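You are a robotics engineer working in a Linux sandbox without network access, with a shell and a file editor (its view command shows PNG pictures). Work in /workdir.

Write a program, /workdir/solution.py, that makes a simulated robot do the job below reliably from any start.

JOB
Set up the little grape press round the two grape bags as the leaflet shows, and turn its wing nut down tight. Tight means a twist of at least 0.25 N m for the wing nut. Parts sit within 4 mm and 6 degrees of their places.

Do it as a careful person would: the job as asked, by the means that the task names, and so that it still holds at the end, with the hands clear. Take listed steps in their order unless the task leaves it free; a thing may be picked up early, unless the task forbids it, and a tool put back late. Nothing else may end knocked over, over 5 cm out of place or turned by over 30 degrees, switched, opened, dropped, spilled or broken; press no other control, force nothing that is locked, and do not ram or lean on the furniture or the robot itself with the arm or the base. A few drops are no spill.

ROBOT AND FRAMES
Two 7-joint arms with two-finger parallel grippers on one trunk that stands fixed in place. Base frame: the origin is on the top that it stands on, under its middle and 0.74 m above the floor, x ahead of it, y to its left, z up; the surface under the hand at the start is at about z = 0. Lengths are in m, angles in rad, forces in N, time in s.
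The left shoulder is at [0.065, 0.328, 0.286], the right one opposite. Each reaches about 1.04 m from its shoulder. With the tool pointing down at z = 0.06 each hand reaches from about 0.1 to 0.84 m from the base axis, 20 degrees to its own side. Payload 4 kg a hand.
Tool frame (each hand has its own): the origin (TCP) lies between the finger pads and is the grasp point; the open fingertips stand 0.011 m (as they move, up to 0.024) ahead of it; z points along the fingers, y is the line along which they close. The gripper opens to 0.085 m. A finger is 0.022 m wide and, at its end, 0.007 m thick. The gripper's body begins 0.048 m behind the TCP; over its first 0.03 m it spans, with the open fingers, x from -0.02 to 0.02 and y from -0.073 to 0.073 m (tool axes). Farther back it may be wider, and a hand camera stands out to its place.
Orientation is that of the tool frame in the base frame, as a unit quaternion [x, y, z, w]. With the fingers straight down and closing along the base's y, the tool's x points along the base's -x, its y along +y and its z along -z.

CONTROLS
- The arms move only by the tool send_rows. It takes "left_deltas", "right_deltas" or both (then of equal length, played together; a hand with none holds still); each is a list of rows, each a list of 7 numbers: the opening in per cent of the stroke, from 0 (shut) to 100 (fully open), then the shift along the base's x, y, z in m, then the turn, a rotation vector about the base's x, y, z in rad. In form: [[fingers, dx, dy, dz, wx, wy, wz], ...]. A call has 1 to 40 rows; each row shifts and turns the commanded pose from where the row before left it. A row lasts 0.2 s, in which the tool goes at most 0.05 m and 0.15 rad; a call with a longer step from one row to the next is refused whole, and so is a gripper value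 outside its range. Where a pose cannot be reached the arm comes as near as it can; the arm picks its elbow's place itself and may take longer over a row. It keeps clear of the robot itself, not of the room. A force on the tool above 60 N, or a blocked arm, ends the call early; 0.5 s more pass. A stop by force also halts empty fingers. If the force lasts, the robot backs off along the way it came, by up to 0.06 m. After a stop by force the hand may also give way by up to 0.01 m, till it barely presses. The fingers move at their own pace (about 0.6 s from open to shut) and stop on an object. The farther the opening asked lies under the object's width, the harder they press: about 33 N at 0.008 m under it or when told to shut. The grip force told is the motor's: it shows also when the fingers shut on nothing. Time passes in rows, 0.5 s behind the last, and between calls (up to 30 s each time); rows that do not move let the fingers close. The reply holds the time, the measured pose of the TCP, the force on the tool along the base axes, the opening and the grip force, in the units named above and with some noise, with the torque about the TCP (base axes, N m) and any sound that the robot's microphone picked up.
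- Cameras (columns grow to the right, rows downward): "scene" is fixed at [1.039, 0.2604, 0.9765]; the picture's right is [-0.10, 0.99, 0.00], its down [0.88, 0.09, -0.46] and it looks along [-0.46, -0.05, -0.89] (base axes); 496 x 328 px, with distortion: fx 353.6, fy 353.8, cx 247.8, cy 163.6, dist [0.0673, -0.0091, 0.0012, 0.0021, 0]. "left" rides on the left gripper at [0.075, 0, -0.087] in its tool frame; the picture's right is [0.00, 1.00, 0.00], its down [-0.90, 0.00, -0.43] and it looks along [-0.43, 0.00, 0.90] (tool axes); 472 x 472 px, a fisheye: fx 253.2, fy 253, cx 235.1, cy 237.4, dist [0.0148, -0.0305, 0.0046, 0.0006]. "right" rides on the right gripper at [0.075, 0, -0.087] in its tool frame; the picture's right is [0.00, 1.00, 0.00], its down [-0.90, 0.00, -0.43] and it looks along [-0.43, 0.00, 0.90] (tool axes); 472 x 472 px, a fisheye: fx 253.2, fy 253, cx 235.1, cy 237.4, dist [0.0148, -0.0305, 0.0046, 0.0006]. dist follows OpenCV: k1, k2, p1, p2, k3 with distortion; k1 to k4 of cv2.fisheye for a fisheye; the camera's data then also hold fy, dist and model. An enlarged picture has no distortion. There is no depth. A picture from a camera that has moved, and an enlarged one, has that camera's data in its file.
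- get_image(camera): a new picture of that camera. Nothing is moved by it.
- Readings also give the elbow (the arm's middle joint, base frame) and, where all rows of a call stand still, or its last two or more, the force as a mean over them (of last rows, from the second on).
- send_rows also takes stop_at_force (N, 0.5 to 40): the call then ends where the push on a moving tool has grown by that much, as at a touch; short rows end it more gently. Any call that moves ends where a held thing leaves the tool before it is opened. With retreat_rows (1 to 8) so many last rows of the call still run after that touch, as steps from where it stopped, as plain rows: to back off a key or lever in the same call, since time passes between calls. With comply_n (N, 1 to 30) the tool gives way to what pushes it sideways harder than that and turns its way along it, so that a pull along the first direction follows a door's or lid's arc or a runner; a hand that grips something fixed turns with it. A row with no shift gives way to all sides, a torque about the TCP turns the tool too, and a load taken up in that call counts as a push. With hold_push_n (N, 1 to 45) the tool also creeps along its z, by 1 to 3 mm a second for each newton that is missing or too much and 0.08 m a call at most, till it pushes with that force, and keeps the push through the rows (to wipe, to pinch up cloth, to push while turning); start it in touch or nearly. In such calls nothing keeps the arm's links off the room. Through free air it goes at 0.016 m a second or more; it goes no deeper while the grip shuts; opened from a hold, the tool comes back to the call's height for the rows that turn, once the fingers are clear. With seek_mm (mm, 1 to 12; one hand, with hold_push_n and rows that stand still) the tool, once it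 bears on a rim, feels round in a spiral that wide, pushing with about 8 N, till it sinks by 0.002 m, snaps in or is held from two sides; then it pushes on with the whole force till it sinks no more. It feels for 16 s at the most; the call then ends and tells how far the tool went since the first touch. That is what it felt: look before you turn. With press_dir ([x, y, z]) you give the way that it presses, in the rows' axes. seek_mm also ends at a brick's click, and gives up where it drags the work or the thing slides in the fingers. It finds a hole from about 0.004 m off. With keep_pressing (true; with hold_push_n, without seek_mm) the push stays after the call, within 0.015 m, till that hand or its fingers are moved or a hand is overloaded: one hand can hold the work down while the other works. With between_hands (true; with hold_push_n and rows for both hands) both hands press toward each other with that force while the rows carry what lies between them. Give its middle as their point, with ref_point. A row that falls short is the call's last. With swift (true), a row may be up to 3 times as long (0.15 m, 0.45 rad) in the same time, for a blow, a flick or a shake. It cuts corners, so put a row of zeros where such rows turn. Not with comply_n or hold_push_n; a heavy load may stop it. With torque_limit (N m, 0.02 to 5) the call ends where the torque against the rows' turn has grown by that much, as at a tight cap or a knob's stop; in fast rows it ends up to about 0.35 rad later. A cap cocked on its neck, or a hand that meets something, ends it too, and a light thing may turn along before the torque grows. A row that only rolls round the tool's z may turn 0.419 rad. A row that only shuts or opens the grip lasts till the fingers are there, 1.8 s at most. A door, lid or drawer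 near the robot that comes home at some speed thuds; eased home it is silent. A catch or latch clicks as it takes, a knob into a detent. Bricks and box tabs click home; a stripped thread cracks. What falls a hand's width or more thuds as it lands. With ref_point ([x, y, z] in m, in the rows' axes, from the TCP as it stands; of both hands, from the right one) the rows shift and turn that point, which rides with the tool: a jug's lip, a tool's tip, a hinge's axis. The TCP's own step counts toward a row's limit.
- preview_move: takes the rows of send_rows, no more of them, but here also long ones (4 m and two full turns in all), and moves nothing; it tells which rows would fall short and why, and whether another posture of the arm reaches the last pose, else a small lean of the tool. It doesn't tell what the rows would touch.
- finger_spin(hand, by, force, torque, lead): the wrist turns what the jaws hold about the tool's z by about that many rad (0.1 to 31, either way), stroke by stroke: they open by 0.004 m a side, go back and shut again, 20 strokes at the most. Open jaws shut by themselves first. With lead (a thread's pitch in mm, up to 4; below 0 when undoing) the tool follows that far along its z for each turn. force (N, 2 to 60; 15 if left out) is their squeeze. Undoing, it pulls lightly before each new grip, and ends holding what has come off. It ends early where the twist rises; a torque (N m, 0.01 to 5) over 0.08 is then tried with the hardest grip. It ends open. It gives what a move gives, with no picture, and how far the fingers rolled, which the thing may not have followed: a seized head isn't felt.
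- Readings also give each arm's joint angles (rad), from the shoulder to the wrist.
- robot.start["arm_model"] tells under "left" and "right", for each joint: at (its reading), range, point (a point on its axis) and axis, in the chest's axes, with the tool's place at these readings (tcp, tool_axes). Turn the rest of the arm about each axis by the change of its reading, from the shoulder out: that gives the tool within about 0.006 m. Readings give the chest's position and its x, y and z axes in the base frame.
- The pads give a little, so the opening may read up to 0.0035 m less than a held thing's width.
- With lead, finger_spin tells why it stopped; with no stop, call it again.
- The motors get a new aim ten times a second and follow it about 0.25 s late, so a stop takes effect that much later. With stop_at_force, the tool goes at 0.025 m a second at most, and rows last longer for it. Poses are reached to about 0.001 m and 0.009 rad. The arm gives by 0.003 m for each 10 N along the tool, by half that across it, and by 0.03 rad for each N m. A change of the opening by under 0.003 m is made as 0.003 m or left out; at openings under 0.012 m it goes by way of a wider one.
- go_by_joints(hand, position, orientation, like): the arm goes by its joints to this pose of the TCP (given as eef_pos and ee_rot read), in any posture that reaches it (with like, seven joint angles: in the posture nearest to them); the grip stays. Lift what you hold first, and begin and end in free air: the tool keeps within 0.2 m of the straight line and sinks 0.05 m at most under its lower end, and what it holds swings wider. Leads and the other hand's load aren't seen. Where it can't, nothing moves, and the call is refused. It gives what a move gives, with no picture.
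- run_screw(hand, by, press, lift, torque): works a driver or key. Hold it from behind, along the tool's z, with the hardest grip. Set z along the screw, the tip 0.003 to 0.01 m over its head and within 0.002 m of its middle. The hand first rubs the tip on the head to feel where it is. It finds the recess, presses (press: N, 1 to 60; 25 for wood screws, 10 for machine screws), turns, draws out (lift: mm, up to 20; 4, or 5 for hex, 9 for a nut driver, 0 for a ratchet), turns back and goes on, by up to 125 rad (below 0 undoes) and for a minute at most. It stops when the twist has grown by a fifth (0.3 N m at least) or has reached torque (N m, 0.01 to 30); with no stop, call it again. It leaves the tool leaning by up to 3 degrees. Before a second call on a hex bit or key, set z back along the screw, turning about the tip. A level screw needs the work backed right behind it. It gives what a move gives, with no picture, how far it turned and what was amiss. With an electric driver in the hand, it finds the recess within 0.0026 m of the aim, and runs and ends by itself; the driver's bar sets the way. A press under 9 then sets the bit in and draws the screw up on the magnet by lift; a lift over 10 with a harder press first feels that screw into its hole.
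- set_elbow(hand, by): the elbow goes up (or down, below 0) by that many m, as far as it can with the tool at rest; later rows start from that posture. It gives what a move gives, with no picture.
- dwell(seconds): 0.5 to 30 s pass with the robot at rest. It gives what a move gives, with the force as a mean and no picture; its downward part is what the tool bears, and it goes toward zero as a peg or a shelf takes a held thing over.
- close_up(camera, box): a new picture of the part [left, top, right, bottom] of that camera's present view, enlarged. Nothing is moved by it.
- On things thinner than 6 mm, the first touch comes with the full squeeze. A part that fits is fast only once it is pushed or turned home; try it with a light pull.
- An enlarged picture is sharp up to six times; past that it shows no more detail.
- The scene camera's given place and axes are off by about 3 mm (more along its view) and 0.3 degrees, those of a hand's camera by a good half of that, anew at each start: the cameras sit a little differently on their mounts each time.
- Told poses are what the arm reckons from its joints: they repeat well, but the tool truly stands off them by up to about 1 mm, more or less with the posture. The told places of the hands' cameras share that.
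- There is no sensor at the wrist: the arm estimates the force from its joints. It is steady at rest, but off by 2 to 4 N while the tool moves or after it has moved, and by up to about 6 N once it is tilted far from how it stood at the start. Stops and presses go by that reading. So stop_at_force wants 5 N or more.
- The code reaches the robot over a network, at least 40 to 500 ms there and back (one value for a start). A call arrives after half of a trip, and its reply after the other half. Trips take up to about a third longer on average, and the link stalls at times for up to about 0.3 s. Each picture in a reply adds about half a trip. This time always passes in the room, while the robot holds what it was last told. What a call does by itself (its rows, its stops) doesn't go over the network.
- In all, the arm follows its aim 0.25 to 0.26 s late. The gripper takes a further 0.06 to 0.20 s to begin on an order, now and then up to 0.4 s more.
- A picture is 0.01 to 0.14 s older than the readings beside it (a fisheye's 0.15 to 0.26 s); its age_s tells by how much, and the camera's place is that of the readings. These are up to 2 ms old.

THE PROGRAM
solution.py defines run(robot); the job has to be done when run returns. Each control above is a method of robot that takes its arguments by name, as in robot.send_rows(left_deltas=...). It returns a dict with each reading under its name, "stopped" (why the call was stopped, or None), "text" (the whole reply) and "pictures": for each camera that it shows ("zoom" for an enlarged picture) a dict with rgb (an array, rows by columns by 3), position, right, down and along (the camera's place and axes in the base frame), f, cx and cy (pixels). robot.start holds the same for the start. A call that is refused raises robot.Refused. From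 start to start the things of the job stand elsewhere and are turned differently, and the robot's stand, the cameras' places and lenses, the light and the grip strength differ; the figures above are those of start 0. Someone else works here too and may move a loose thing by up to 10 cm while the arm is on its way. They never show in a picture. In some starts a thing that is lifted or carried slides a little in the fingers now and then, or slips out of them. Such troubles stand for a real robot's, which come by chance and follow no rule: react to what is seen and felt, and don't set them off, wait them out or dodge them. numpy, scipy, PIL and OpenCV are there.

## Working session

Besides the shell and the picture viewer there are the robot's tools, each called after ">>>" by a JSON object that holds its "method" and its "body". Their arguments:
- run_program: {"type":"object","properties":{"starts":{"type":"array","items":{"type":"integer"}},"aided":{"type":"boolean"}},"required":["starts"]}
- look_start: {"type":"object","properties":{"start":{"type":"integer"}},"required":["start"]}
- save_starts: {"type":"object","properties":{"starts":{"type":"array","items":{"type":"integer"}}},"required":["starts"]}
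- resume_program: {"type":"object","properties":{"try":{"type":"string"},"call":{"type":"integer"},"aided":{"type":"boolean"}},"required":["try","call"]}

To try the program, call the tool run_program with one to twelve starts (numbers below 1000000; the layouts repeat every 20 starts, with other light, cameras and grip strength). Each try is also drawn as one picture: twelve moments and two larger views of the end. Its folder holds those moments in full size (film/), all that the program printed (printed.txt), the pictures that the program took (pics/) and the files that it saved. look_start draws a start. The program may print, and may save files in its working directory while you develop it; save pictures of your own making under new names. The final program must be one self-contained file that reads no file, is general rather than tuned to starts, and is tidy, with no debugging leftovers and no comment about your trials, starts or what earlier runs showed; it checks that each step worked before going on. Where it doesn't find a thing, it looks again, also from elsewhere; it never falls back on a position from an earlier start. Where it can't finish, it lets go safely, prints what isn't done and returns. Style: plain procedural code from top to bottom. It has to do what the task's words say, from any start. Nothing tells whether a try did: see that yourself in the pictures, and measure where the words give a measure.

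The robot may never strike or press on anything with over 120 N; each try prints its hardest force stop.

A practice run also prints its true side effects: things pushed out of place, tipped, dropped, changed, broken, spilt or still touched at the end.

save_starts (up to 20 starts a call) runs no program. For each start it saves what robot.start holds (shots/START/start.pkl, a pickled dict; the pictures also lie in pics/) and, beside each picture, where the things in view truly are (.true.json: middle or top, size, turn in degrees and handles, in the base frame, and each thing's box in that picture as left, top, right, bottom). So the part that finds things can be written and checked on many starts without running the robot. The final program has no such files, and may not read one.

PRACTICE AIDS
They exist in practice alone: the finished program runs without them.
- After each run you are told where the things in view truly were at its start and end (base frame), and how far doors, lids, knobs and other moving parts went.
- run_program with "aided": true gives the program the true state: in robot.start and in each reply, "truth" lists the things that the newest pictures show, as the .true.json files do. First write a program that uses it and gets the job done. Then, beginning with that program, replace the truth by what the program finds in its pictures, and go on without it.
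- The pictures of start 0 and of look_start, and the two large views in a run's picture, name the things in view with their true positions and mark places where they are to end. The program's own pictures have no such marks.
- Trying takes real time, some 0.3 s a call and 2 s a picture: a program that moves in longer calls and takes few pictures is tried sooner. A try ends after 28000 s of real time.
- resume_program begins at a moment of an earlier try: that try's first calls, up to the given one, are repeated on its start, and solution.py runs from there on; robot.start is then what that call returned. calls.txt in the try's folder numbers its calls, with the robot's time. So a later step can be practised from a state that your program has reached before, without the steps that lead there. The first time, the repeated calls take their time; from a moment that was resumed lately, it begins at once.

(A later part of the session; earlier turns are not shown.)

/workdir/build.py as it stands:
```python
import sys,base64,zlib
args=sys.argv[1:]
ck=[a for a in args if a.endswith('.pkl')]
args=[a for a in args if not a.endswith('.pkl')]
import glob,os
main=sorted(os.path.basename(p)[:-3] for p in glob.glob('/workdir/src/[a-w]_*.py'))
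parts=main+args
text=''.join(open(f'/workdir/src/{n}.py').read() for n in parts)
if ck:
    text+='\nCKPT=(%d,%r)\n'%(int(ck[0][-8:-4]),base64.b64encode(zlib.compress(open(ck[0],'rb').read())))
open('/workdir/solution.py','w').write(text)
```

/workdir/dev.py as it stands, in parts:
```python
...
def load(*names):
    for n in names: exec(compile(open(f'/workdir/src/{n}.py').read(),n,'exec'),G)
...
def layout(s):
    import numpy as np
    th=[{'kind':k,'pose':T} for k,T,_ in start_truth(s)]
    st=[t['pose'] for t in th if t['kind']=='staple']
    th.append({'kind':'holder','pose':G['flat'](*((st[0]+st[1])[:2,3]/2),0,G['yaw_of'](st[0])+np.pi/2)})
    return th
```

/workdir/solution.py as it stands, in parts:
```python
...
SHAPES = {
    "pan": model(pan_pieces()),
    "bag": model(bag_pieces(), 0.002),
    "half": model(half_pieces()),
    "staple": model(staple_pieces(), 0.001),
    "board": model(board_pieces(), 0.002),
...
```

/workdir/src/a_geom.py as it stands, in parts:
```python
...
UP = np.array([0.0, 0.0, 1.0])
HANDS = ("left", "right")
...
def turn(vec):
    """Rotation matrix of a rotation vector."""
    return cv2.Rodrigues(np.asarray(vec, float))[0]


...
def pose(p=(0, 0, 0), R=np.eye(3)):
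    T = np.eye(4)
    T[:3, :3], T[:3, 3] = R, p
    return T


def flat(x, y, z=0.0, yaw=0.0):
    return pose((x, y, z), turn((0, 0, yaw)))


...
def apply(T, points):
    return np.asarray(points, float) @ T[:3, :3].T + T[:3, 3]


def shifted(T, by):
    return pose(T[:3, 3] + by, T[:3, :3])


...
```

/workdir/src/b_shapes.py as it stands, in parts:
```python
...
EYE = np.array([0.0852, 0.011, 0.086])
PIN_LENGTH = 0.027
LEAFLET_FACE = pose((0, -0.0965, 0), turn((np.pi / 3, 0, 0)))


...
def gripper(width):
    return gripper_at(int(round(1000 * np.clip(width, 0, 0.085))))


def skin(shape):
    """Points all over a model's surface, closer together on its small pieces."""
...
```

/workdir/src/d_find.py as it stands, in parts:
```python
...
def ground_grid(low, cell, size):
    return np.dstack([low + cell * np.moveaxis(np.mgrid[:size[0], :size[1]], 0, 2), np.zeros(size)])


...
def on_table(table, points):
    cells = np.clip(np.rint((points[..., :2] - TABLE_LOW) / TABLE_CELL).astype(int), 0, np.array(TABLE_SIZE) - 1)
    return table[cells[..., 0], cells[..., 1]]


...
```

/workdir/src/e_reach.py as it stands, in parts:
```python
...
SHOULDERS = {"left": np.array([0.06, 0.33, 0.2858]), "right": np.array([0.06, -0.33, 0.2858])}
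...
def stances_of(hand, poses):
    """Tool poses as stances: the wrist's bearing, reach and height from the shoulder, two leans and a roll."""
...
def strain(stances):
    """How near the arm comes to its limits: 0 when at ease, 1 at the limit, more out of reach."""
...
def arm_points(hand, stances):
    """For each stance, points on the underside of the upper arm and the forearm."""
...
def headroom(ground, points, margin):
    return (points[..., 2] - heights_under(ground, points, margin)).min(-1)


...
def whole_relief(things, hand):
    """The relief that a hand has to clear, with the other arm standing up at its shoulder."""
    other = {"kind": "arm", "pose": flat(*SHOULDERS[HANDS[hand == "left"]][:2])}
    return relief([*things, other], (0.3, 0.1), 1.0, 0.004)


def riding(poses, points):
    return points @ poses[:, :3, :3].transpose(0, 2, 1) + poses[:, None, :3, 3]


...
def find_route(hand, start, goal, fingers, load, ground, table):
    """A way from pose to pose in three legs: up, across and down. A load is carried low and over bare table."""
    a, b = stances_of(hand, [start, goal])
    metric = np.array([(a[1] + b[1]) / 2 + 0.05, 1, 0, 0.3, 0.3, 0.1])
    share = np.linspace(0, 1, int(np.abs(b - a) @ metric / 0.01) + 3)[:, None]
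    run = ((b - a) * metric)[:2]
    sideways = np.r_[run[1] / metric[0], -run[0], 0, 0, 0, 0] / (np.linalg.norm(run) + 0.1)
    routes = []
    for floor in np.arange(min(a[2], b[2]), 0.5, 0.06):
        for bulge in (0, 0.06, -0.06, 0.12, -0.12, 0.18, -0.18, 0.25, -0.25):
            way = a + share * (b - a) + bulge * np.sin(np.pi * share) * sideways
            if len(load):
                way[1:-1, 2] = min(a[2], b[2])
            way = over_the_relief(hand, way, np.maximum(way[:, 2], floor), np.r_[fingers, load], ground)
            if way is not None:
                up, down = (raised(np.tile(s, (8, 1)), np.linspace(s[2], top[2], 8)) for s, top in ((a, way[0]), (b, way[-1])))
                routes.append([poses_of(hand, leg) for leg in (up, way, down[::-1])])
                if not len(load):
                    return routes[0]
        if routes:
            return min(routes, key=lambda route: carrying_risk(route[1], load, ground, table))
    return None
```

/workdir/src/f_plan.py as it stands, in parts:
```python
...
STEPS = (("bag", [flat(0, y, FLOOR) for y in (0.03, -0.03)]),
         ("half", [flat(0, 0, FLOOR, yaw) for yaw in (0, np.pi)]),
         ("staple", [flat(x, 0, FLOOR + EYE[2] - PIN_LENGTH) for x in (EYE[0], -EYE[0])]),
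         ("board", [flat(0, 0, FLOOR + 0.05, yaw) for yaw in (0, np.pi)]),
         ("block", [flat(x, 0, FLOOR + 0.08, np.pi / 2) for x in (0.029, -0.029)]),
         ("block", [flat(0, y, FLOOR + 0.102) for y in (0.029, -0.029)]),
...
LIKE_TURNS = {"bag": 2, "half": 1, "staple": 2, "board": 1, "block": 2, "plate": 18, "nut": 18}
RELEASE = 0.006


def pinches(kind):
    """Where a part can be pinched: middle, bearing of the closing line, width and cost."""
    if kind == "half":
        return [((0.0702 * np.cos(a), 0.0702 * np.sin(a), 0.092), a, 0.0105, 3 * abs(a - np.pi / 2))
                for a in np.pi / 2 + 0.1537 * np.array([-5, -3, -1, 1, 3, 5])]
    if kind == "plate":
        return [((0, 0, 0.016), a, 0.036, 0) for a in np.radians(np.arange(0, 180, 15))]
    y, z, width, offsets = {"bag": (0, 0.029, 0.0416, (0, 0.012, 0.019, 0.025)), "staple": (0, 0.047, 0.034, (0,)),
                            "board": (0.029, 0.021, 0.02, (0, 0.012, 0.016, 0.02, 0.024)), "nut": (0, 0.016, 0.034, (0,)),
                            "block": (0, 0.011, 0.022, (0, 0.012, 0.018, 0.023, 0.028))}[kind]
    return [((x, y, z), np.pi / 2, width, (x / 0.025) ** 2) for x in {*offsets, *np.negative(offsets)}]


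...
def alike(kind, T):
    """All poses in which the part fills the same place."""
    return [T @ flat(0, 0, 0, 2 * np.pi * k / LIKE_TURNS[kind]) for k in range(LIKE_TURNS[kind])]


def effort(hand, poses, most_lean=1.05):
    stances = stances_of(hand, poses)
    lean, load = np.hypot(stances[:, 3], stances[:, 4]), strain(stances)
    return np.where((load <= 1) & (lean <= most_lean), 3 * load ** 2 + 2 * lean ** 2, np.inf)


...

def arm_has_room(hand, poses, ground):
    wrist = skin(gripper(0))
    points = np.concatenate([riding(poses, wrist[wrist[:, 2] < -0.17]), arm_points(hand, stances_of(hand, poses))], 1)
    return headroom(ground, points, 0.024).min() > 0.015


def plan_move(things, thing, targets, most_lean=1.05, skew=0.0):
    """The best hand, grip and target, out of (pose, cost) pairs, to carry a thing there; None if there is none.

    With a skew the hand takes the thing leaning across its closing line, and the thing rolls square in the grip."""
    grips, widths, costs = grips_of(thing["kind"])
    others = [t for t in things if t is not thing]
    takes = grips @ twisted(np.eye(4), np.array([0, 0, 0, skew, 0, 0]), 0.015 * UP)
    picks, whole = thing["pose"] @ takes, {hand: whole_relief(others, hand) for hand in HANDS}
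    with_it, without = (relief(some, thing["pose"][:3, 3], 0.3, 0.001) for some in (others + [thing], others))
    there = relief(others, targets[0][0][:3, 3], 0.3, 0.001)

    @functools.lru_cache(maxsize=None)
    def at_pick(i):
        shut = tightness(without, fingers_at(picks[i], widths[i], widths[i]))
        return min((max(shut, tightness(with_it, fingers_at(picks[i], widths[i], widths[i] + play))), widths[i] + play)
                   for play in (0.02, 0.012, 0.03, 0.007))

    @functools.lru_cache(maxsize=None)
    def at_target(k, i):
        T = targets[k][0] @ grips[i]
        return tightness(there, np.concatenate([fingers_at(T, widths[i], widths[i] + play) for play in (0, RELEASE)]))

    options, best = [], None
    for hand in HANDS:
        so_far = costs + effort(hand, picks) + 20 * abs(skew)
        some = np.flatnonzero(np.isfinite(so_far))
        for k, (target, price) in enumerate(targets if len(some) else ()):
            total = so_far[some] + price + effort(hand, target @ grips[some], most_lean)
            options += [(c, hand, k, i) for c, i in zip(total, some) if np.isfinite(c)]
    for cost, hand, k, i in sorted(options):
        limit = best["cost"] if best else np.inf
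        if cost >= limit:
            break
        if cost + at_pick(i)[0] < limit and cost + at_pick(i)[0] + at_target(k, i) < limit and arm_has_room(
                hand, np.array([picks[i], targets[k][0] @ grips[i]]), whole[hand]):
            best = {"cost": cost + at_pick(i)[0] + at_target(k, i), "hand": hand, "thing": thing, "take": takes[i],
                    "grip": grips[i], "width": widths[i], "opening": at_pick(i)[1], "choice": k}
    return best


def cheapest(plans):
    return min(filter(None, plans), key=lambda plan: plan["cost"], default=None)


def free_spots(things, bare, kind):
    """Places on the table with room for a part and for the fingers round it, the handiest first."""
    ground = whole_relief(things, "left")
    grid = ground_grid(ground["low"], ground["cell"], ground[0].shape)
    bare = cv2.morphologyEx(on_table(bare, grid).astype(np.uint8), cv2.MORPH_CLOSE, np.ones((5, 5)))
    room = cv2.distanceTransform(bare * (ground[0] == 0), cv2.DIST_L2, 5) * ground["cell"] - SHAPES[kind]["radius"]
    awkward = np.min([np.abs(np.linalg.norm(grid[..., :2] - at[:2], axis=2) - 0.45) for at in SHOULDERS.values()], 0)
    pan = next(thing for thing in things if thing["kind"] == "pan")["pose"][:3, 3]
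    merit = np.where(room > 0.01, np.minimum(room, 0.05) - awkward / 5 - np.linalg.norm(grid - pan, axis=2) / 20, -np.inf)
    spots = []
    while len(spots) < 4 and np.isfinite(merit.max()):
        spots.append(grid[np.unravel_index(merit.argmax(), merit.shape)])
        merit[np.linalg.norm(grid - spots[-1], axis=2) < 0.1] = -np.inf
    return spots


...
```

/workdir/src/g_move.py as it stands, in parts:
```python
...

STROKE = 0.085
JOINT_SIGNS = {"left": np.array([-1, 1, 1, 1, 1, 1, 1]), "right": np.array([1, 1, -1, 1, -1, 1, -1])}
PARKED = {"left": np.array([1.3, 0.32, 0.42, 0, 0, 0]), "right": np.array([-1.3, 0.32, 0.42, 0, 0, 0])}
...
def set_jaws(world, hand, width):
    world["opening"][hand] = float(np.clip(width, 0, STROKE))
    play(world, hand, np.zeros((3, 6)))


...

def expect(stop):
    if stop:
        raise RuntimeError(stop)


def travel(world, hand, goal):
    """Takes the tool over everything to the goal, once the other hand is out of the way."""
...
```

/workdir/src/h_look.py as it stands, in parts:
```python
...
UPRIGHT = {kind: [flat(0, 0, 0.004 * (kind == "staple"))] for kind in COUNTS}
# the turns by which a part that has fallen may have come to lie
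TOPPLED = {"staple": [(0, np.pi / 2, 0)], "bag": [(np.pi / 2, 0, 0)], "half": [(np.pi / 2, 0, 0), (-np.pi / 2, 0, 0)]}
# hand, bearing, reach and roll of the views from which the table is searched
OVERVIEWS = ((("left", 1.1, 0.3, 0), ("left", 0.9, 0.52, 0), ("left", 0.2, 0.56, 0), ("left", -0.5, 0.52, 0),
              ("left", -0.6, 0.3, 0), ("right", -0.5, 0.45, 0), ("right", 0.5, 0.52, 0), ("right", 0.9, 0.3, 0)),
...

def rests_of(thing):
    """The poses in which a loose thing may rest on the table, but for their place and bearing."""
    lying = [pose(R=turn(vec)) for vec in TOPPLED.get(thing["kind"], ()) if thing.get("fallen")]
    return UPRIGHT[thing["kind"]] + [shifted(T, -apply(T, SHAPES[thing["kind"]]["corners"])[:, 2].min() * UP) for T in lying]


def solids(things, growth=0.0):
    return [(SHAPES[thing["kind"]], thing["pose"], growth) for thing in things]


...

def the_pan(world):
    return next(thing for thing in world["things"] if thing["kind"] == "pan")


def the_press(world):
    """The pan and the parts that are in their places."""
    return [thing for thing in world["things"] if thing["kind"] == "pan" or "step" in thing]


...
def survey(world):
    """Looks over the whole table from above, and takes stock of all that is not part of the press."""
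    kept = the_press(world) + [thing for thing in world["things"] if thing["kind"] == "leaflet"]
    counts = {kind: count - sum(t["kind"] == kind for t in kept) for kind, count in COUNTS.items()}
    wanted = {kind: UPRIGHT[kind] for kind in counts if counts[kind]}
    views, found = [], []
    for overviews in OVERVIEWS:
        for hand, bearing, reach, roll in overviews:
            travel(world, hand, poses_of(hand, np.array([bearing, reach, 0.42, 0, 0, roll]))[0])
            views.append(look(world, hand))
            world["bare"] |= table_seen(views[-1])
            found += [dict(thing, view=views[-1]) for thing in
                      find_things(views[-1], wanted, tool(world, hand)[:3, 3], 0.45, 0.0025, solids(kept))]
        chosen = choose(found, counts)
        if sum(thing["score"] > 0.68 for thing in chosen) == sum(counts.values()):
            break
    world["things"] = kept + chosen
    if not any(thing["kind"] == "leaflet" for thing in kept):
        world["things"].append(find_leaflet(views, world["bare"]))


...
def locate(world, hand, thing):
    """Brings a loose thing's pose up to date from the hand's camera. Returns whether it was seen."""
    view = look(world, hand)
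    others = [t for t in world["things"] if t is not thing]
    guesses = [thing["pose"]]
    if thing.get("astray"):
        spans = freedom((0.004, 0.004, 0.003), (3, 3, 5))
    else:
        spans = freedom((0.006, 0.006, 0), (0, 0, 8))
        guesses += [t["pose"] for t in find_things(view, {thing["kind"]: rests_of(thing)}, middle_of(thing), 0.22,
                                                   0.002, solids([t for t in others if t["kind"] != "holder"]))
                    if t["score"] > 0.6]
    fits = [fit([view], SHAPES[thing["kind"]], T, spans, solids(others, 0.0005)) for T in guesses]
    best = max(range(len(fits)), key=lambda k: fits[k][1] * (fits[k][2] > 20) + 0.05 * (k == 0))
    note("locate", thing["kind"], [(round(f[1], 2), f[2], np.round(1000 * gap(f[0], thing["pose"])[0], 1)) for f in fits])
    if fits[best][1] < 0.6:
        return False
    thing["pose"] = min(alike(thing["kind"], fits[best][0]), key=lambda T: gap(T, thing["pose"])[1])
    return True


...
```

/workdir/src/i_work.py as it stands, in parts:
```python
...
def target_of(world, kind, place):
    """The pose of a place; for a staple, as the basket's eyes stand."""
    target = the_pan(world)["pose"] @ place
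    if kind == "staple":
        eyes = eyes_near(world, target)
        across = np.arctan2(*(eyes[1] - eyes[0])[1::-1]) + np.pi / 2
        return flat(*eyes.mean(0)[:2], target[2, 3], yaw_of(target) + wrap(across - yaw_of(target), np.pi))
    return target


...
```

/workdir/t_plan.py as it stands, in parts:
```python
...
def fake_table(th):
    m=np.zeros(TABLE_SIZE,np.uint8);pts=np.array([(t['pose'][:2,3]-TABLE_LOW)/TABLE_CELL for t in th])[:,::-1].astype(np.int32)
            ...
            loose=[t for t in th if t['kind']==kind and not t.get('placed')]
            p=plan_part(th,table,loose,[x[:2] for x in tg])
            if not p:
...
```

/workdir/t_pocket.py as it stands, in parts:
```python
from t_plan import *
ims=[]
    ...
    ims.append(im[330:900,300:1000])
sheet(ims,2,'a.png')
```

View /workdir/v/a.png

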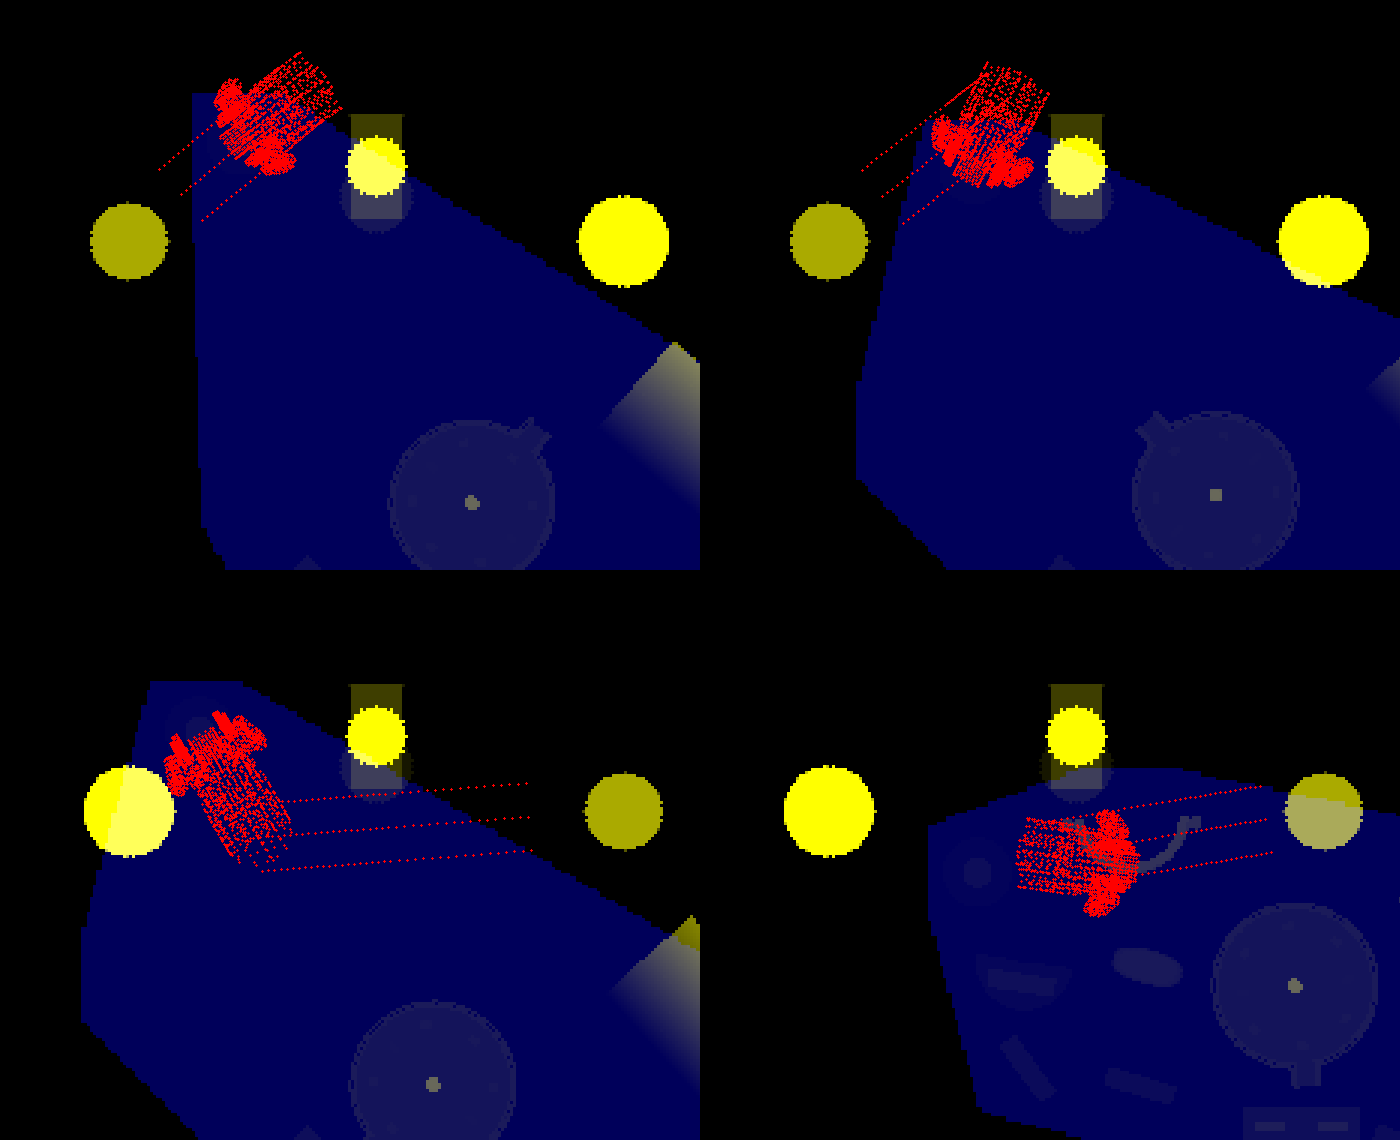

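```bash
cd /workdir; python - <<'E'
import re
p='src/e_reach.py';s=open(p).read()
old=s[s.index("    routes = []\n    for floor"):s.index("            if len(load):\n                way[1:-1")]
new='''    bulges = [0 * share] + [size * np.minimum(1, steep * np.sin(np.pi * share)) for steep in (1, 5)
                            for size in (0.06, -0.06, 0.12, -0.12, 0.18, -0.18, 0.25, -0.25)]
    routes = []
    for floor in np.arange(min(a[2], b[2]), 0.5, 0.06):
        for bulge in bulges:
            way = a + share * (b - a) + bulge * sideways
'''
s=s.replace(old,new)
open(p,'w').write(s)
p='src/f_plan.py';s=open(p).read()
old=s[s.index("def arm_has_room"):s.index("def plan_move")]
new='''def arm_has_room(hand, poses, ground, posts):
    """Whether the arm and the wrist clear everything, and the hand's body the robot's own posts."""
    body = skin(gripper(STROKE))
    arm = np.concatenate([riding(poses, body[body[:, 2] < -0.17]), arm_points(hand, stances_of(hand, poses))], 1)
    return min(headroom(ground, arm, 0.024).min(), headroom(posts, riding(poses, body[body[:, 2] < -0.06]), 0.024).min()) > 0.015


'''
s=s.replace(old,new)
s=s.replace('''    picks, whole = thing["pose"] @ takes, {hand: whole_relief(others, hand) for hand in HANDS}
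''','''    picks = thing["pose"] @ takes
    whole, posts = ({hand: whole_relief(some, hand) for hand in HANDS} for some in (others, []))
''').replace("targets[k][0] @ grips[i]]), whole[hand]):","targets[k][0] @ grips[i]]), whole[hand], posts[hand]):")
open(p,'w').write(s)
p='src/g_move.py';s=open(p).read()
s=s.replace("STROKE = 0.085\n","");open(p,'w').write(s)
p='src/b_shapes.py';s=open(p).read()
s=s.replace("PIN_LENGTH = 0.027\n","PIN_LENGTH = 0.027\nSTROKE = 0.085\n").replace("np.clip(width, 0, 0.085)","np.clip(width, 0, STROKE)");open(p,'w').write(s)
E
(python t_plan.py 5 8 &  python t_plan.py 10 2; wait); python t_pocket.py; python - <<'E'
import pickle
s=pickle.load(open('/workdir/shots/0/start.pkl','rb'))
for h in('left','right'): print([j['range'] for j in s['arm_model'][h]['joints']] if 'joints' in s['arm_model'][h] else s['arm_model'][h])
E
```

```text
5 30s/6s bag:l1.6 bag:l2.4 hal:l1.0 hal:l1.0 sta:l0.8 sta:l0.8 boa:r4.3 boa:l4.3 blo:l4.3 blo:l4.7 blo:r1.9 blo:r7.3 pla:r1.6 nut:l0.0
10 62s/5s bag:l2.3 bag:l2.6 hal:l1.0 hal:l1.0 sta:l0.8 sta:r0.8 boa:l4.3 boa:l9.4 RELAY0.17 boa:l4.3 blo:l4.3 blo:l4.3 blo:l1.5 blo:l1.5 pla:r3.2 nut:l0.0
8 46s/5s bag:r2.3 bag:l2.6 hal:l1.0 hal:l1.1 sta:r0.8 sta:r0.8 boa:l4.3 boa:l4.3 blo:l4.3 blo:l4.3 blo:l1.5 blo:l9.7 RELAY0.30 blo:l1.5 pla:l2.4 nut:l0.0
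2 24s/5s bag:r1.8 bag:l3.4 hal:l1.0 hal:r1.8 sta:l0.8 sta:l1.3 boa:l4.3 boa:l5.4 blo:l3.7 blo:r3.7 blo:l1.5 blo:l2.0 pla:l0.2 nut:l0.0
5 [-0.07 -0.18] right 1.5787404416498596 [[ 2.27  0.3   0.04  0.02  0.31 -0.07]] [[ 1.1   0.57  0.21 -0.31 -0.    1.57]] [0.39 0.38]
8 [-0.04 -0.14] left 2.3548997596749213 [[-1.5   0.5   0.03 -0.4   0.12  1.29]] [[-0.18  0.46  0.2  -0.26  0.33  0.66]] [0. 0.]
10 [-0.05 -0.24] right 3.1967194355914357 [[ 2.25  0.3   0.02  0.08  0.52 -0.15]] [[ 0.54  0.57  0.18  0.5   0.14 -1.29]] [0.39 0.35]
2 [0.07 0.07] left 1.0395576454287758 [[-1.4   0.37  0.12  0.09  0.3  -0.3 ]] [[-0.44  0.33  0.16  0.29  0.13 -1.16]] [0. 0.]
{'at': [2.04221, -0.62046, 1.44897, 1.7277, 0.6175, 1.51198, 2.47924], 'range': [[-3.05433, 3.05433], [-2.19911, 2.19911], [-3.05433, 3.05433], [0.03491, 2.53073], [-3.05433, 3.05433], [-2.04204, 2.04204], [-3.05433, 3.05433]], 'point': [[0.06, 0.33, -0.1283], [0.0648, 0.3276, 0.0], [0.126, 0.4337, 0.1712], [0.1785, 0.5384, 0.346], [0.3397, 0.4064, 0.3378], [0.4231, 0.3413, 0.3317], [0.4233, 0.3412, 0.1642]], 'axis': [[0.0, 0.0, -1.0], [0.891, -0.4541, 0.0], [0.264, 0.5181, 0.8136], [0.4749, 0.6644, -0.5772], [0.788, -0.6131, -0.0573], [0.6141, 0.7892, 0.0012], [0.0019, 0.0, -1.0]], 'slides': [False, False, False, False, False, False, False], 'tcp': [0.4236, 0.3412, 0.0222], 'tool_axes': [[-1.0, -0.0011, -0.0019], [-0.0011, 1.0, 0.0], [0.0019, 0.0, -1.0]]}
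{'at': [0.57421, 0.27122, -0.19024, 1.5303, 0.05131, 1.34425, 2.37086], 'range': [[-3.05433, 3.05433], [-2.19911, 2.19911], [-3.05433, 3.05433], [0.03491, 2.53073], [-3.05433, 3.05433], [-2.04204, 2.04204], [-3.05433, 3.05433]], 'point': [[0.06, -0.33, -0.1283], [0.0629, -0.3345, 0.0], [0.1137, -0.3093, 0.2027], [0.1566, -0.274, 0.4057], [0.2982, -0.1281, 0.3594], [0.3722, -0.0561, 0.3357], [0.3721, -0.0558, 0.1683]], 'axis': [[0.0, 0.0, 1.0], [-0.5432, 0.8396, 0.0], [-0.2249, -0.1455, -0.9635], [-0.6864, 0.7255, 0.0507], [-0.7001, -0.678, 0.2238], [-0.6956, 0.7185, 0.0007], [-0.0001, -0.001, 1.0]], 'slides': [False, False, False, False, False, False, False], 'tcp': [0.3722, -0.0557, 0.0262], 'tool_axes': [[-1.0, 0.0015, -0.0001], [0.0015, 1.0, 0.001], [0.0001, 0.001, -1.0]]}
```

```bash
cd /workdir; ls runs; grep -n -B6 -A2 "TROUBLE" runs/017_start1/printed.txt | cut -c1-260
```

```text
002_start1
003_start0
004_start1
005_start0
006_start0
007_start0
008_start1
009_start0
010_start10
010_start16
010_start2
010_start5
010_start6
010_start7
011_start0
012_start0
013_start0
014_start0
015_start0
016_start0
017_start1
017_start10
017_start11
017_start8
18-[54] plan bag left 3.1 [0.535, 0.328, 0.0] 0.062 [-0.209, 0.589, 0.04, 0.258, 0.33, -0.663] False
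19-[56] locate bag [((1.0), 142, (1.5)), ((1.0), 142, (1.5))]
20-[58] locate bag [((0.99), 150, (0.3)), ((0.99), 150, (0.2))]
21-[61] grip 0.039 44.7 [0.0, 0.004]
22-[63] load bag 1.0 97 1 [-0.268, -0.113, -0.336] [0.047, -0.288, -0.348] w 0.039
23-[64] SOUND ['heard: thud']
24:[64] TROUBLE stopped in row 14 (left hand): the held thing left the tool; the commanded pose is now the measured one [0.542, 0.248, 0.246]
25-[66] truth [{'name': 'grape bag', 'centre': [0.388, 0.136, 0.065], 'size': [0.092, 0.042, 0.05], 'yaw': 57.0, 'tilt': 0, 'foot_top_z': [0.04, 0.09]}, {'name': 'grape bag', 'centre': [0.543, 0.285, 0.025], 'size': [0.092, 0.042, 0.05], 'yaw': 124.0, 'tilt': 
26-[83] [('pan', [0.423, 0.112], 57), ('leaflet', [0.388, 0.481], 43), ('plate', [0.094, -0.114], 0), ('bag', [0.542, 0.284], 124), ('block', [0.63, 0.161], 120), ('board', [0.715, 0.223], 36), ('block', [0.363, -0.209], 30), ('block', [0.774, 0.173], 41), ('h
--
113-[223] plan block right 4.3 [0.363, -0.209, 0.0] 0.042 [0.4, 0.378, 0.053, -0.014, 0.104, 0.129] False
114-[226] locate block [((1.0), 145, (2.3)), ((1.0), 145, (2.3))]
115-[228] locate block [((0.99), 145, (0.1)), ((0.99), 145, (0.1))]
116-[231] grip 0.022 45.1 [0.001, 0.005]
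117-[233] load block 0.96 106 1 [-1.121, -0.858, 0.777] [-0.01, -0.967, -0.127] w 0.022
118-[234] SOUND ['heard: thud']
119:[234] TROUBLE stopped in row 19 (right hand): the held thing left the tool; the commanded pose is now the measured one [0.413, -0.132, 0.265]
120-[236] truth [{'name': 'press block', 'centre': [0.393, -0.171, 0.011], 'size': [0.09, 0.022, 0.022], 'yaw': 42.0, 'tilt': 0, 'foot_top_z': [0.0, 0.022]}, {'name': 'press block', 'centre': [0.298, -0.319, 0.011], 'size': [0.09, 0.022, 0.022], 'yaw': 11.0, '
121-[254] [('pan', [0.423, 0.112], 57), ('leaflet', [0.388, 0.481], 43), ('plate', [0.094, -0.114], 0), ('block', [0.63, 0.16], 120), ('block', [0.392, -0.174], 42), ('block', [0.773, 0.172], 41), ('nut', [0.654, 0.349], 88), ('block', [0.295, -0.318], 12), ('
--
172-[350] check block 0.97 145 [-0.914, -1.708, 0.844] [-0.076, 0.229, 0.085]
173-[350] checkpoint 801.6
174-[350] plan block left 2.1 [0.773, 0.172, 0.0] 0.042 [-0.291, 0.695, 0.053, 0.089, -0.056, -2.135] False
175-[352] locate block [((1.0), 145, (1.0)), ((1.0), 145, (1.0))]
176-[354] locate block [((1.0), 145, (0.7)), ((1.0), 145, (0.7))]
177-[357] grip 0.022 44.3 [0.001, 0.004]
178:[358] TROUBLE stopped in row 9 (left hand): the held thing left the tool; the commanded pose is now the measured one [0.752, 0.152, 0.072]
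179-[360] truth [{'name': 'press block', 'centre': [0.429, 0.143, 0.131], 'size': [0.09, 0.022, 0.022], 'yaw': -33.0, 'tilt': 0, 'foot_top_z': [0.12, 0.142]}, {'name': 'press block', 'centre': [0.399, 0.095, 0.131], 'size': [0.09, 0.022, 0.022], 'yaw': 146.0, 
```

```bash
cd /workdir; for s in 8 10; do tail -n 24 runs/017_start$s/printed.txt | cut -c1-230; done; ls runs/017_start8 | grep -v -E "view|ckpt"; cat showview.py t_err.py
```

```text
[419] turn False -3.236 [398.705, 185.844, 194.072] [2.9, -0.6, 2.5] [-0.1, -0.38, 0.09] None
[423] nut 1.0 [397.456, 185.574, 194.076] 58.727 [([0.399, 0.186, 0.209], 59.0)]
[427] turn False -1.048 [397.726, 185.869, 193.676] [0.0, 1.8, 0.8] [-0.22, -0.01, 0.14] stopped in row 10 (left hand): the torque grew by the amount asked; th
[428] turn True -0.8 [398.024, 185.889, 193.376] [-0.8, 2.5, 7.1] [-0.21, 0.24, -0.09] None
[429] turn False -0.511 [398.098, 185.866, 193.276] [0.3, -1.5, 2.6] [0.05, 0.0, 0.2] stopped in row 5 (left hand): the torque grew by the amount asked; the
[430] turn True -0.682 [398.51, 185.451, 192.976] [0.9, -0.2, 3.6] [-0.05, 0.0, 0.16] None
[434] nut 1.0 [397.584, 185.427, 192.987] -115.596 [([0.399, 0.186, 0.208], -115.0)]
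[438] turn False -2.573 [397.995, 185.655, 192.289] [0.7, -1.0, 0.0] [-0.14, -0.35, -0.09] stopped in row 22 (left hand): the torque grew by the amount asked; th
[439] turn True -0.58 [398.297, 185.554, 191.888] [-1.1, 1.3, 8.2] [-0.01, 0.04, -0.08] None
[443] nut 1.0 [397.766, 185.489, 192.157] 64.023 [([0.399, 0.186, 0.207], 64.0)]
[447] turn False -2.64 [397.902, 185.613, 191.359] [1.9, -0.6, 3.8] [0.06, 0.71, -0.13] stopped in row 24 (left hand): the torque grew by the amount asked; th
[448] turn True -0.437 [398.077, 186.041, 190.759] [1.1, -1.1, 0.4] [-0.16, 0.32, -0.26] stopped in row 24 (left hand): the torque grew by the amount asked; th
[448] tight
[449] probe 0.003 [0.08, 0.29, -0.11] 0.033
[450] probe 0.002 [-0.06, 0.44, 0.05] 0.033
[451] probe -0.005 [0.36, 0.83, 0.08] 0.033
[452] probe -0.014 [-0.44, -0.2, 0.18] 0.033
[453] probe -0.022 [0.21, 0.49, 0.18] 0.033
[454] probe -0.03 [-0.37, -0.21, 0.25] 0.033
[455] probe -0.039 [0.19, 0.55, 0.37] 0.033
[456] probe -0.054 [-0.3, -0.04, 0.34] 0.033
[460] press 0.9 1077 [0.701, 0.353, -1.242] -2.022 0.479
[460] check nut 0.67 239 [-0.089, 0.083, 0.592] [-0.178, 0.282, -1.851]
END [2, 2, 2, 2, 2, 2, 1, 1] 0
[429] turn False -3.127 [424.19, 75.672, 195.429] [3.4, -1.1, 6.8] [0.24, 0.06, 0.18] None
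[433] nut 1.0 [422.106, 75.124, 194.88] 51.85 [([0.424, 0.076, 0.211], -128.0)]
[437] turn False -3.124 [424.216, 75.302, 194.382] [3.4, 0.8, 6.3] [-0.17, 0.11, 0.1] None
[441] nut 1.0 [422.174, 75.083, 194.165] -126.611 [([0.424, 0.076, 0.21], 54.0)]
[445] turn False -3.242 [424.207, 75.547, 193.267] [4.6, -1.4, 6.1] [0.4, 0.5, 0.16] None
[449] nut 1.0 [421.938, 75.139, 192.88] 48.046 [([0.424, 0.076, 0.209], -132.0)]
[453] turn False -3.117 [424.503, 75.496, 191.689] [8.7, -3.4, 2.0] [0.26, 0.22, 0.1] None
[457] nut 1.0 [422.327, 75.07, 192.061] -130.301 [([0.424, 0.076, 0.208], 50.0)]
[461] turn False -3.114 [423.948, 75.312, 191.166] [6.4, -2.2, 4.5] [0.33, 0.27, 0.17] None
[465] nut 1.0 [422.222, 75.019, 191.267] 50.901 [([0.424, 0.076, 0.207], -129.0)]
[469] turn False -0.405 [421.537, 74.924, 190.964] [-1.4, 1.2, 1.2] [-0.38, -0.36, -0.11] stopped in row 5 (left hand): the torque grew by the amount asked; the
[470] turn True -0.222 [423.223, 75.44, 190.663] [-0.7, 0.9, 2.3] [-0.09, 0.23, 0.3] stopped in row 13 (left hand): the torque grew by the amount asked; th
[470] tight
[471] probe 0.0 [-0.64, -0.19, 0.13] 0.033
[472] probe -0.007 [0.21, 0.15, 0.29] 0.033
[473] probe -0.013 [0.17, 0.15, 0.39] 0.033
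[474] probe -0.024 [0.17, 0.15, 0.28] 0.033
[475] probe -0.033 [0.17, 0.15, 0.27] 0.033
[476] probe -0.045 [-0.19, 0.16, 0.24] 0.033
[477] probe -0.056 [-0.31, 0.08, 0.19] 0.033
[478] probe -0.064 [-0.44, -0.23, 0.53] 0.033
[482] press 0.92 1132 [0.905, 1.423, 0.229] -0.788 0.227
[482] check nut 0.62 205 [0.689, -0.003, 0.704] [0.04, 0.25, -3.879]
END [2, 2, 2, 2, 2, 2, 1, 1] 2
calls.txt
film
film.png
pics
printed.txt
solution.py
from dev import *
load('a_geom','b_shapes','c_fit'); globals().update(G)
def getview(run,n):
    d=pickle.load(open(f'runs/{run}/view{n:04d}.pkl','rb'));v=d['view'];v['rgb']=cv2.imread(f'runs/{run}/view{n:04d}.png')[...,::-1].copy()
    v['blockers']=[(gripper(d['width']),d['tool'],.0015)] if d['tool'] is not None else []
    return v,d
if __name__=='__main__':
    run=sys.argv[1];ims=[]
    for n in sys.argv[2:]:
        raw=n.endswith('r');v,d=getview(run,int(n.rstrip('r')))
        items=[(SHAPES[t['kind']],t['pose']) for t in d['things'] if t['kind']!='leaflet']
        im=cv2.resize(v['rgb'],None,fx=1.4,fy=1.4,interpolation=cv2.INTER_CUBIC)
        for k,(m,T) in enumerate([] if raw else items):
            i=seen_edges(v,m,T,[(a,b,0) for j,(a,b) in enumerate(items) if j!=k])
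            for p in (project(v,apply(T,m['points'][i])) if len(i) else []): cv2.circle(im,tuple(int(((c+.5)*1.4-.5)*16) for c in p),13,[(0,255,0),(255,255,0),(0,255,255)][k%3],-1,cv2.LINE_AA,4)
        cv2.putText(im,n,(5,20),0,.7,(255,255,255),2);ims.append(im)
    sheet(ims,min(3,len(ims)),'a.png')
"""true placing errors (pan frame) from the last truth that shows each part, aided runs only"""
from dev import *
load('a_geom','b_shapes','c_fit','d_find','e_reach','f_plan'); globals().update(G)
np.set_printoptions(precision=1,suppress=True,linewidth=200)
def errors(run):
    last={};pan=None
    for f in sorted(glob.glob(f'runs/{run}/view*.pkl')):
        d=pickle.load(open(f,'rb'))
        for k,T,t in truth_poses(d['truth'] or []):
            if k=='pan': pan=T
        if pan is None: continue
        for k,T,t in truth_poses(d['truth'] or []):
            if k in('pan','leaflet'): continue
            m=apply(inv(pan)@T,SHAPES[k]['middle'])
            for step,(kind,places) in enumerate(STEPS):
                for n,P in enumerate(places):
                    if kind=='nut': P=flat(0,0,NUT_SEAT)
                    e=m-apply(P,SHAPES[k]['middle'])
                    if kind==k and np.linalg.norm(e)<.012:
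                        a=np.degrees(wrap(yaw_of(inv(pan@P)@T),np.pi)) if k not in('plate','nut') else 0
                        last[step,n]=(e*1000,a,t.get('tilt',0))
    return last
if __name__=='__main__':
    for run in sys.argv[1:]:
        L=errors(run.replace('runs/',''))
        print(run,' '.join('%s(%.1f,%.1f,%.0f|%.0f%s)'%(STEPS[s][0][:3],*e,a,'t%d'%t if t>1 else '') for (s,n),(e,a,t) in sorted(L.items())))
```

```bash
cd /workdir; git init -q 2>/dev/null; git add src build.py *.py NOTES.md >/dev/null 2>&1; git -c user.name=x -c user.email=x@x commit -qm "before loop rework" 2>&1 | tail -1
python - <<'E'
p='src/f_plan.py';s=open(p).read()
s=s.replace('''RELEASE = 0.006
''','''# the turns by which a part that has fallen may have come to lie
TOPPLED = {"staple": [(0, np.pi / 2, 0)], "bag": [(np.pi / 2, 0, 0)], "half": [(np.pi / 2, 0, 0), (-np.pi / 2, 0, 0)]}
RELEASE = 0.006
''')
s=s.replace('''    y, z, width, offsets = {"bag": (0, 0.029, 0.0416, (0, 0.012, 0.019, 0.025)), "staple": (0, 0.047, 0.034, (0,)),
                            "board": (0.029, 0.021, 0.02, (0, 0.012, 0.016, 0.02, 0.024)), "nut": (0, 0.016, 0.034, (0,)),
''','''    if kind == "staple":
        return [((x, 0, z), np.pi / 2, 0.034, cost) for x, z, cost in ((0, 0.047, 0), (0.006, 0.038, 6), (-0.006, 0.038, 6))]
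    y, z, width, offsets = {"bag": (0, 0.029, 0.0416, (0, 0.012, 0.019, 0.025)), "nut": (0, 0.016, 0.034, (0,)),
                            "board": (0.029, 0.021, 0.02, (0, 0.012, 0.016, 0.02, 0.024)),
''')
s=s.replace('''def effort(hand, poses, most_lean=1.05):
    stances = stances_of(hand, poses)
    lean, load = np.hypot(stances[:, 3], stances[:, 4]), strain(stances)
    return np.where((load <= 1) & (lean <= most_lean), 3 * load ** 2 + 2 * lean ** 2, np.inf)
''','''def effort(world, hand, poses, most_lean=1.05):
    """A cost for tool poses: for strain, for lean, and for being like one at which the hand has failed."""
    stances = stances_of(hand, poses)
    lean, load = np.hypot(stances[:, 3], stances[:, 4]), strain(stances)
    failures = sum((np.linalg.norm(poses[:, :3, 3] - T[:3, 3], axis=1) < 0.05)
                   & (np.einsum("nij,ij->n", poses[:, :3, :3], T[:3, :3]) > 2.85) for T in world["failures"][hand])
    return np.where((load <= 1) & (lean <= most_lean), 3 * load ** 2 + 2 * lean ** 2 + 3 * failures, np.inf)
''')
s=s.replace("def plan_move(things, thing,","def plan_move(world, thing,").replace('''    others = [t for t in things if t is not thing]
    takes''','''    others = [t for t in world["things"] if t is not thing]
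    takes''').replace("costs + effort(hand, picks)","costs + effort(world, hand, picks)").replace("price + effort(hand, target","price + effort(world, hand, target")
s=s[:s.index("def free_spots")]+'''def free_spots(world, thing):
    """Places on the table with room for a part and for the fingers round it, the handiest first."""
    ground = whole_relief([t for t in world["things"] if t is not thing], "left")
    grid = ground_grid(ground["low"], ground["cell"], ground[0].shape)
    bare = cv2.morphologyEx(on_table(world["bare"], grid).astype(np.uint8), cv2.MORPH_CLOSE, np.ones((5, 5)))
    room = cv2.distanceTransform(bare * (ground[0] == 0), cv2.DIST_L2, 5) * ground["cell"] - SHAPES[thing["kind"]]["radius"]
    awkward = np.min([np.abs(np.linalg.norm(grid[..., :2] - at[:2], axis=2) - 0.45) for at in SHOULDERS.values()], 0)
    far = np.linalg.norm(grid - the_pan(world)["pose"][:3, 3], axis=2)
    merit, spots = np.where(room > 0.01, np.minimum(room, 0.05) - awkward / 5 - far / 20, -np.inf), []
    while len(spots) < 4 and np.isfinite(merit.max()):
        spots.append(grid[np.unravel_index(merit.argmax(), merit.shape)])
        merit[np.linalg.norm(grid - spots[-1], axis=2) < 0.1] = -np.inf
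    return spots


def toppled(kind):
    """The poses in which a part lies on the table when it is not upright, but for their place and bearing."""
    lying = [pose(R=turn(vec)) for vec in TOPPLED.get(kind, ())]
    return [shifted(T, -apply(T, SHAPES[kind]["corners"])[:, 2].min() * UP) for T in lying]


def rests_at(kind, spot):
    """Poses in which a part is put down with its middle over a spot, turned every way; a staple has to lie."""
    rests = [toppled(kind)[0] @ T for T in alike(kind, np.eye(4))] if kind == "staple" else [np.eye(4)]
    return [flat(*spot, yaw) @ shifted(rest, -apply(rest, SHAPES[kind]["middle"]) * (1, 1, 0))
            for rest in rests for yaw in np.radians(np.arange(0, 360, 30))]


def plan_part(world, loose, targets):
    """The next move that brings one of the loose parts of a kind to a target: at once, or by way of the table."""
    most_lean = 0.01 if loose[0]["kind"] == "nut" else 1.05
    plan = cheapest(plan_move(world, thing, targets, most_lean) for thing in loose)
    if plan:
        return plan
    for thing in loose:
        rest = dict(world, things=[t for t in world["things"] if t is not thing])
        for spot in free_spots(world, thing):
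            onward = [(T, plan_move(rest, dict(thing, pose=T), targets, most_lean)) for T in rests_at(thing["kind"], spot)]
            stops = [(T, plan["cost"]) for T, plan in onward if plan]
            for skews in ((0,), (0.17, -0.17), (0.3, -0.3)) if stops else ():
                plan = cheapest(plan_move(world, thing, stops, skew=skew) for skew in skews)
                if plan:
                    return dict(plan, stop=stops[plan["choice"]][0])
    return None
'''
s=s.replace('''def pinches(kind):''','''def expect(trouble):
    if trouble:
        raise RuntimeError(trouble)


def the_pan(world):
    pans = [thing for thing in world["things"] if thing["kind"] == "pan"]
    expect(not pans and "the pan is not found")
    return pans[0]


def pinches(kind):''')
open(p,'w').write(s)
p='src/g_move.py';s=open(p).read()
s=s.replace('''def expect(stop):
    if stop:
        raise RuntimeError(stop)


''','');open(p,'w').write(s)
p='src/h_look.py';s=open(p).read()
s=s.replace(s[s.index("# the turns by which"):s.index("# hand, bearing")],'')
s=s.replace(s[s.index("def rests_of"):s.index("def solids")],'''def rests_of(world, kind):
    """The poses in which a loose part may rest on the table, but for their place and bearing."""
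    return UPRIGHT[kind] + (toppled(kind) if kind in world["fallen"] else [])


''')
s=s.replace(s[s.index("def the_pan"):s.index("def the_press")],'')
s=s.replace("{kind: UPRIGHT[kind] for kind in counts","{kind: rests_of(world, kind) for kind in counts").replace("rests_of(thing)","rests_of(world, thing[\"kind\"])")
open(p,'w').write(s)
s=open('t_plan.py').read()
s=s.replace("plan_part(th,table,loose,","plan_part(W(th,table),loose,").replace("if __name__","def W(th,table): return {'things':th,'bare':table,'failures':{'left':[],'right':[]}}\nif __name__")
open('t_plan.py','w').write(s)
E
cat > t_lying.py <<'E'
from t_plan import *
rng=np.random.default_rng(0)
kind=sys.argv[1]
for s in map(int,sys.argv[2:]):
    th=layout(s);pan=[t for t in th if t['kind']=='pan'][0]['pose'];table=fake_table(th)
    step=[k for k,_ in STEPS].index(kind)
    for k,places in STEPS[:step]:
        for P,t in zip(places,[t for t in th if t['kind']==k]): t['pose']=pan@P
    t=[t for t in th if t['kind']==kind][0];w=W(th,table);spots=free_spots(w,t);out=[]
    for n in range(4):
        t['pose']=flat(*spots[n%len(spots)],rng.uniform(0,6.3))@toppled(kind)[n%len(toppled(kind))];t0=time.time()
        p=plan_part(w,[t],[(T,0) for T in alike(kind,pan@STEPS[step][1][n%2])])
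        out.append('None' if not p else '%s%.1f lean%.2f %s'%(p['hand'][0],p['cost'],np.arccos(-(t['pose']@p['take'])[2,2]),'RELAY' if 'stop' in p else ''));out.append('%.0fs'%(time.time()-t0))
    print(s,out,flush=True)
E
(python t_lying.py staple 0 1 2 3 4 5 & timeout 500 python t_lying.py half 0 1; wait)
```

```text
bash: line 91: git: command not found
0 ['l12.0 lean0.63 ', '0s', 'l11.5 lean0.52 ', '0s', 'l11.4 lean0.73 ', '0s', 'l11.4 lean0.73 ', '0s']
1 ['l13.2 lean0.00 RELAY', '6s', 'l13.2 lean0.00 RELAY', '6s', 'l11.1 lean0.73 ', '0s', 'l11.9 lean0.63 ', '0s']
0 ['None', '4s', 'None', '4s', 'None', '4s', 'None', '4s']
2 ['l14.4 lean0.10 RELAY', '13s', 'r11.9 lean0.63 ', '0s', 'l11.5 lean0.73 ', '0s', 'r11.7 lean0.63 ', '0s']
3 ['l13.1 lean0.63 ', '0s', 'l12.6 lean0.63 ', '0s', 'l11.4 lean0.52 ', '0s', 'r14.0 lean0.00 RELAY', '5s']
4 ['l13.0 lean0.73 ', '0s', 'l13.2 lean0.52 ', '0s', 'l12.5 lean0.00 RELAY', '5s', 'r12.6 lean0.00 RELAY', '5s']
5 ['r12.9 lean0.00 RELAY', '4s', 'l11.3 lean0.73 ', '0s', 'l12.5 lean0.52 ', '0s', 'l12.6 lean0.63 ', '0s']
1 ['None', '11s', 'None', '11s', 'None', '11s', 'None', '10s']
```

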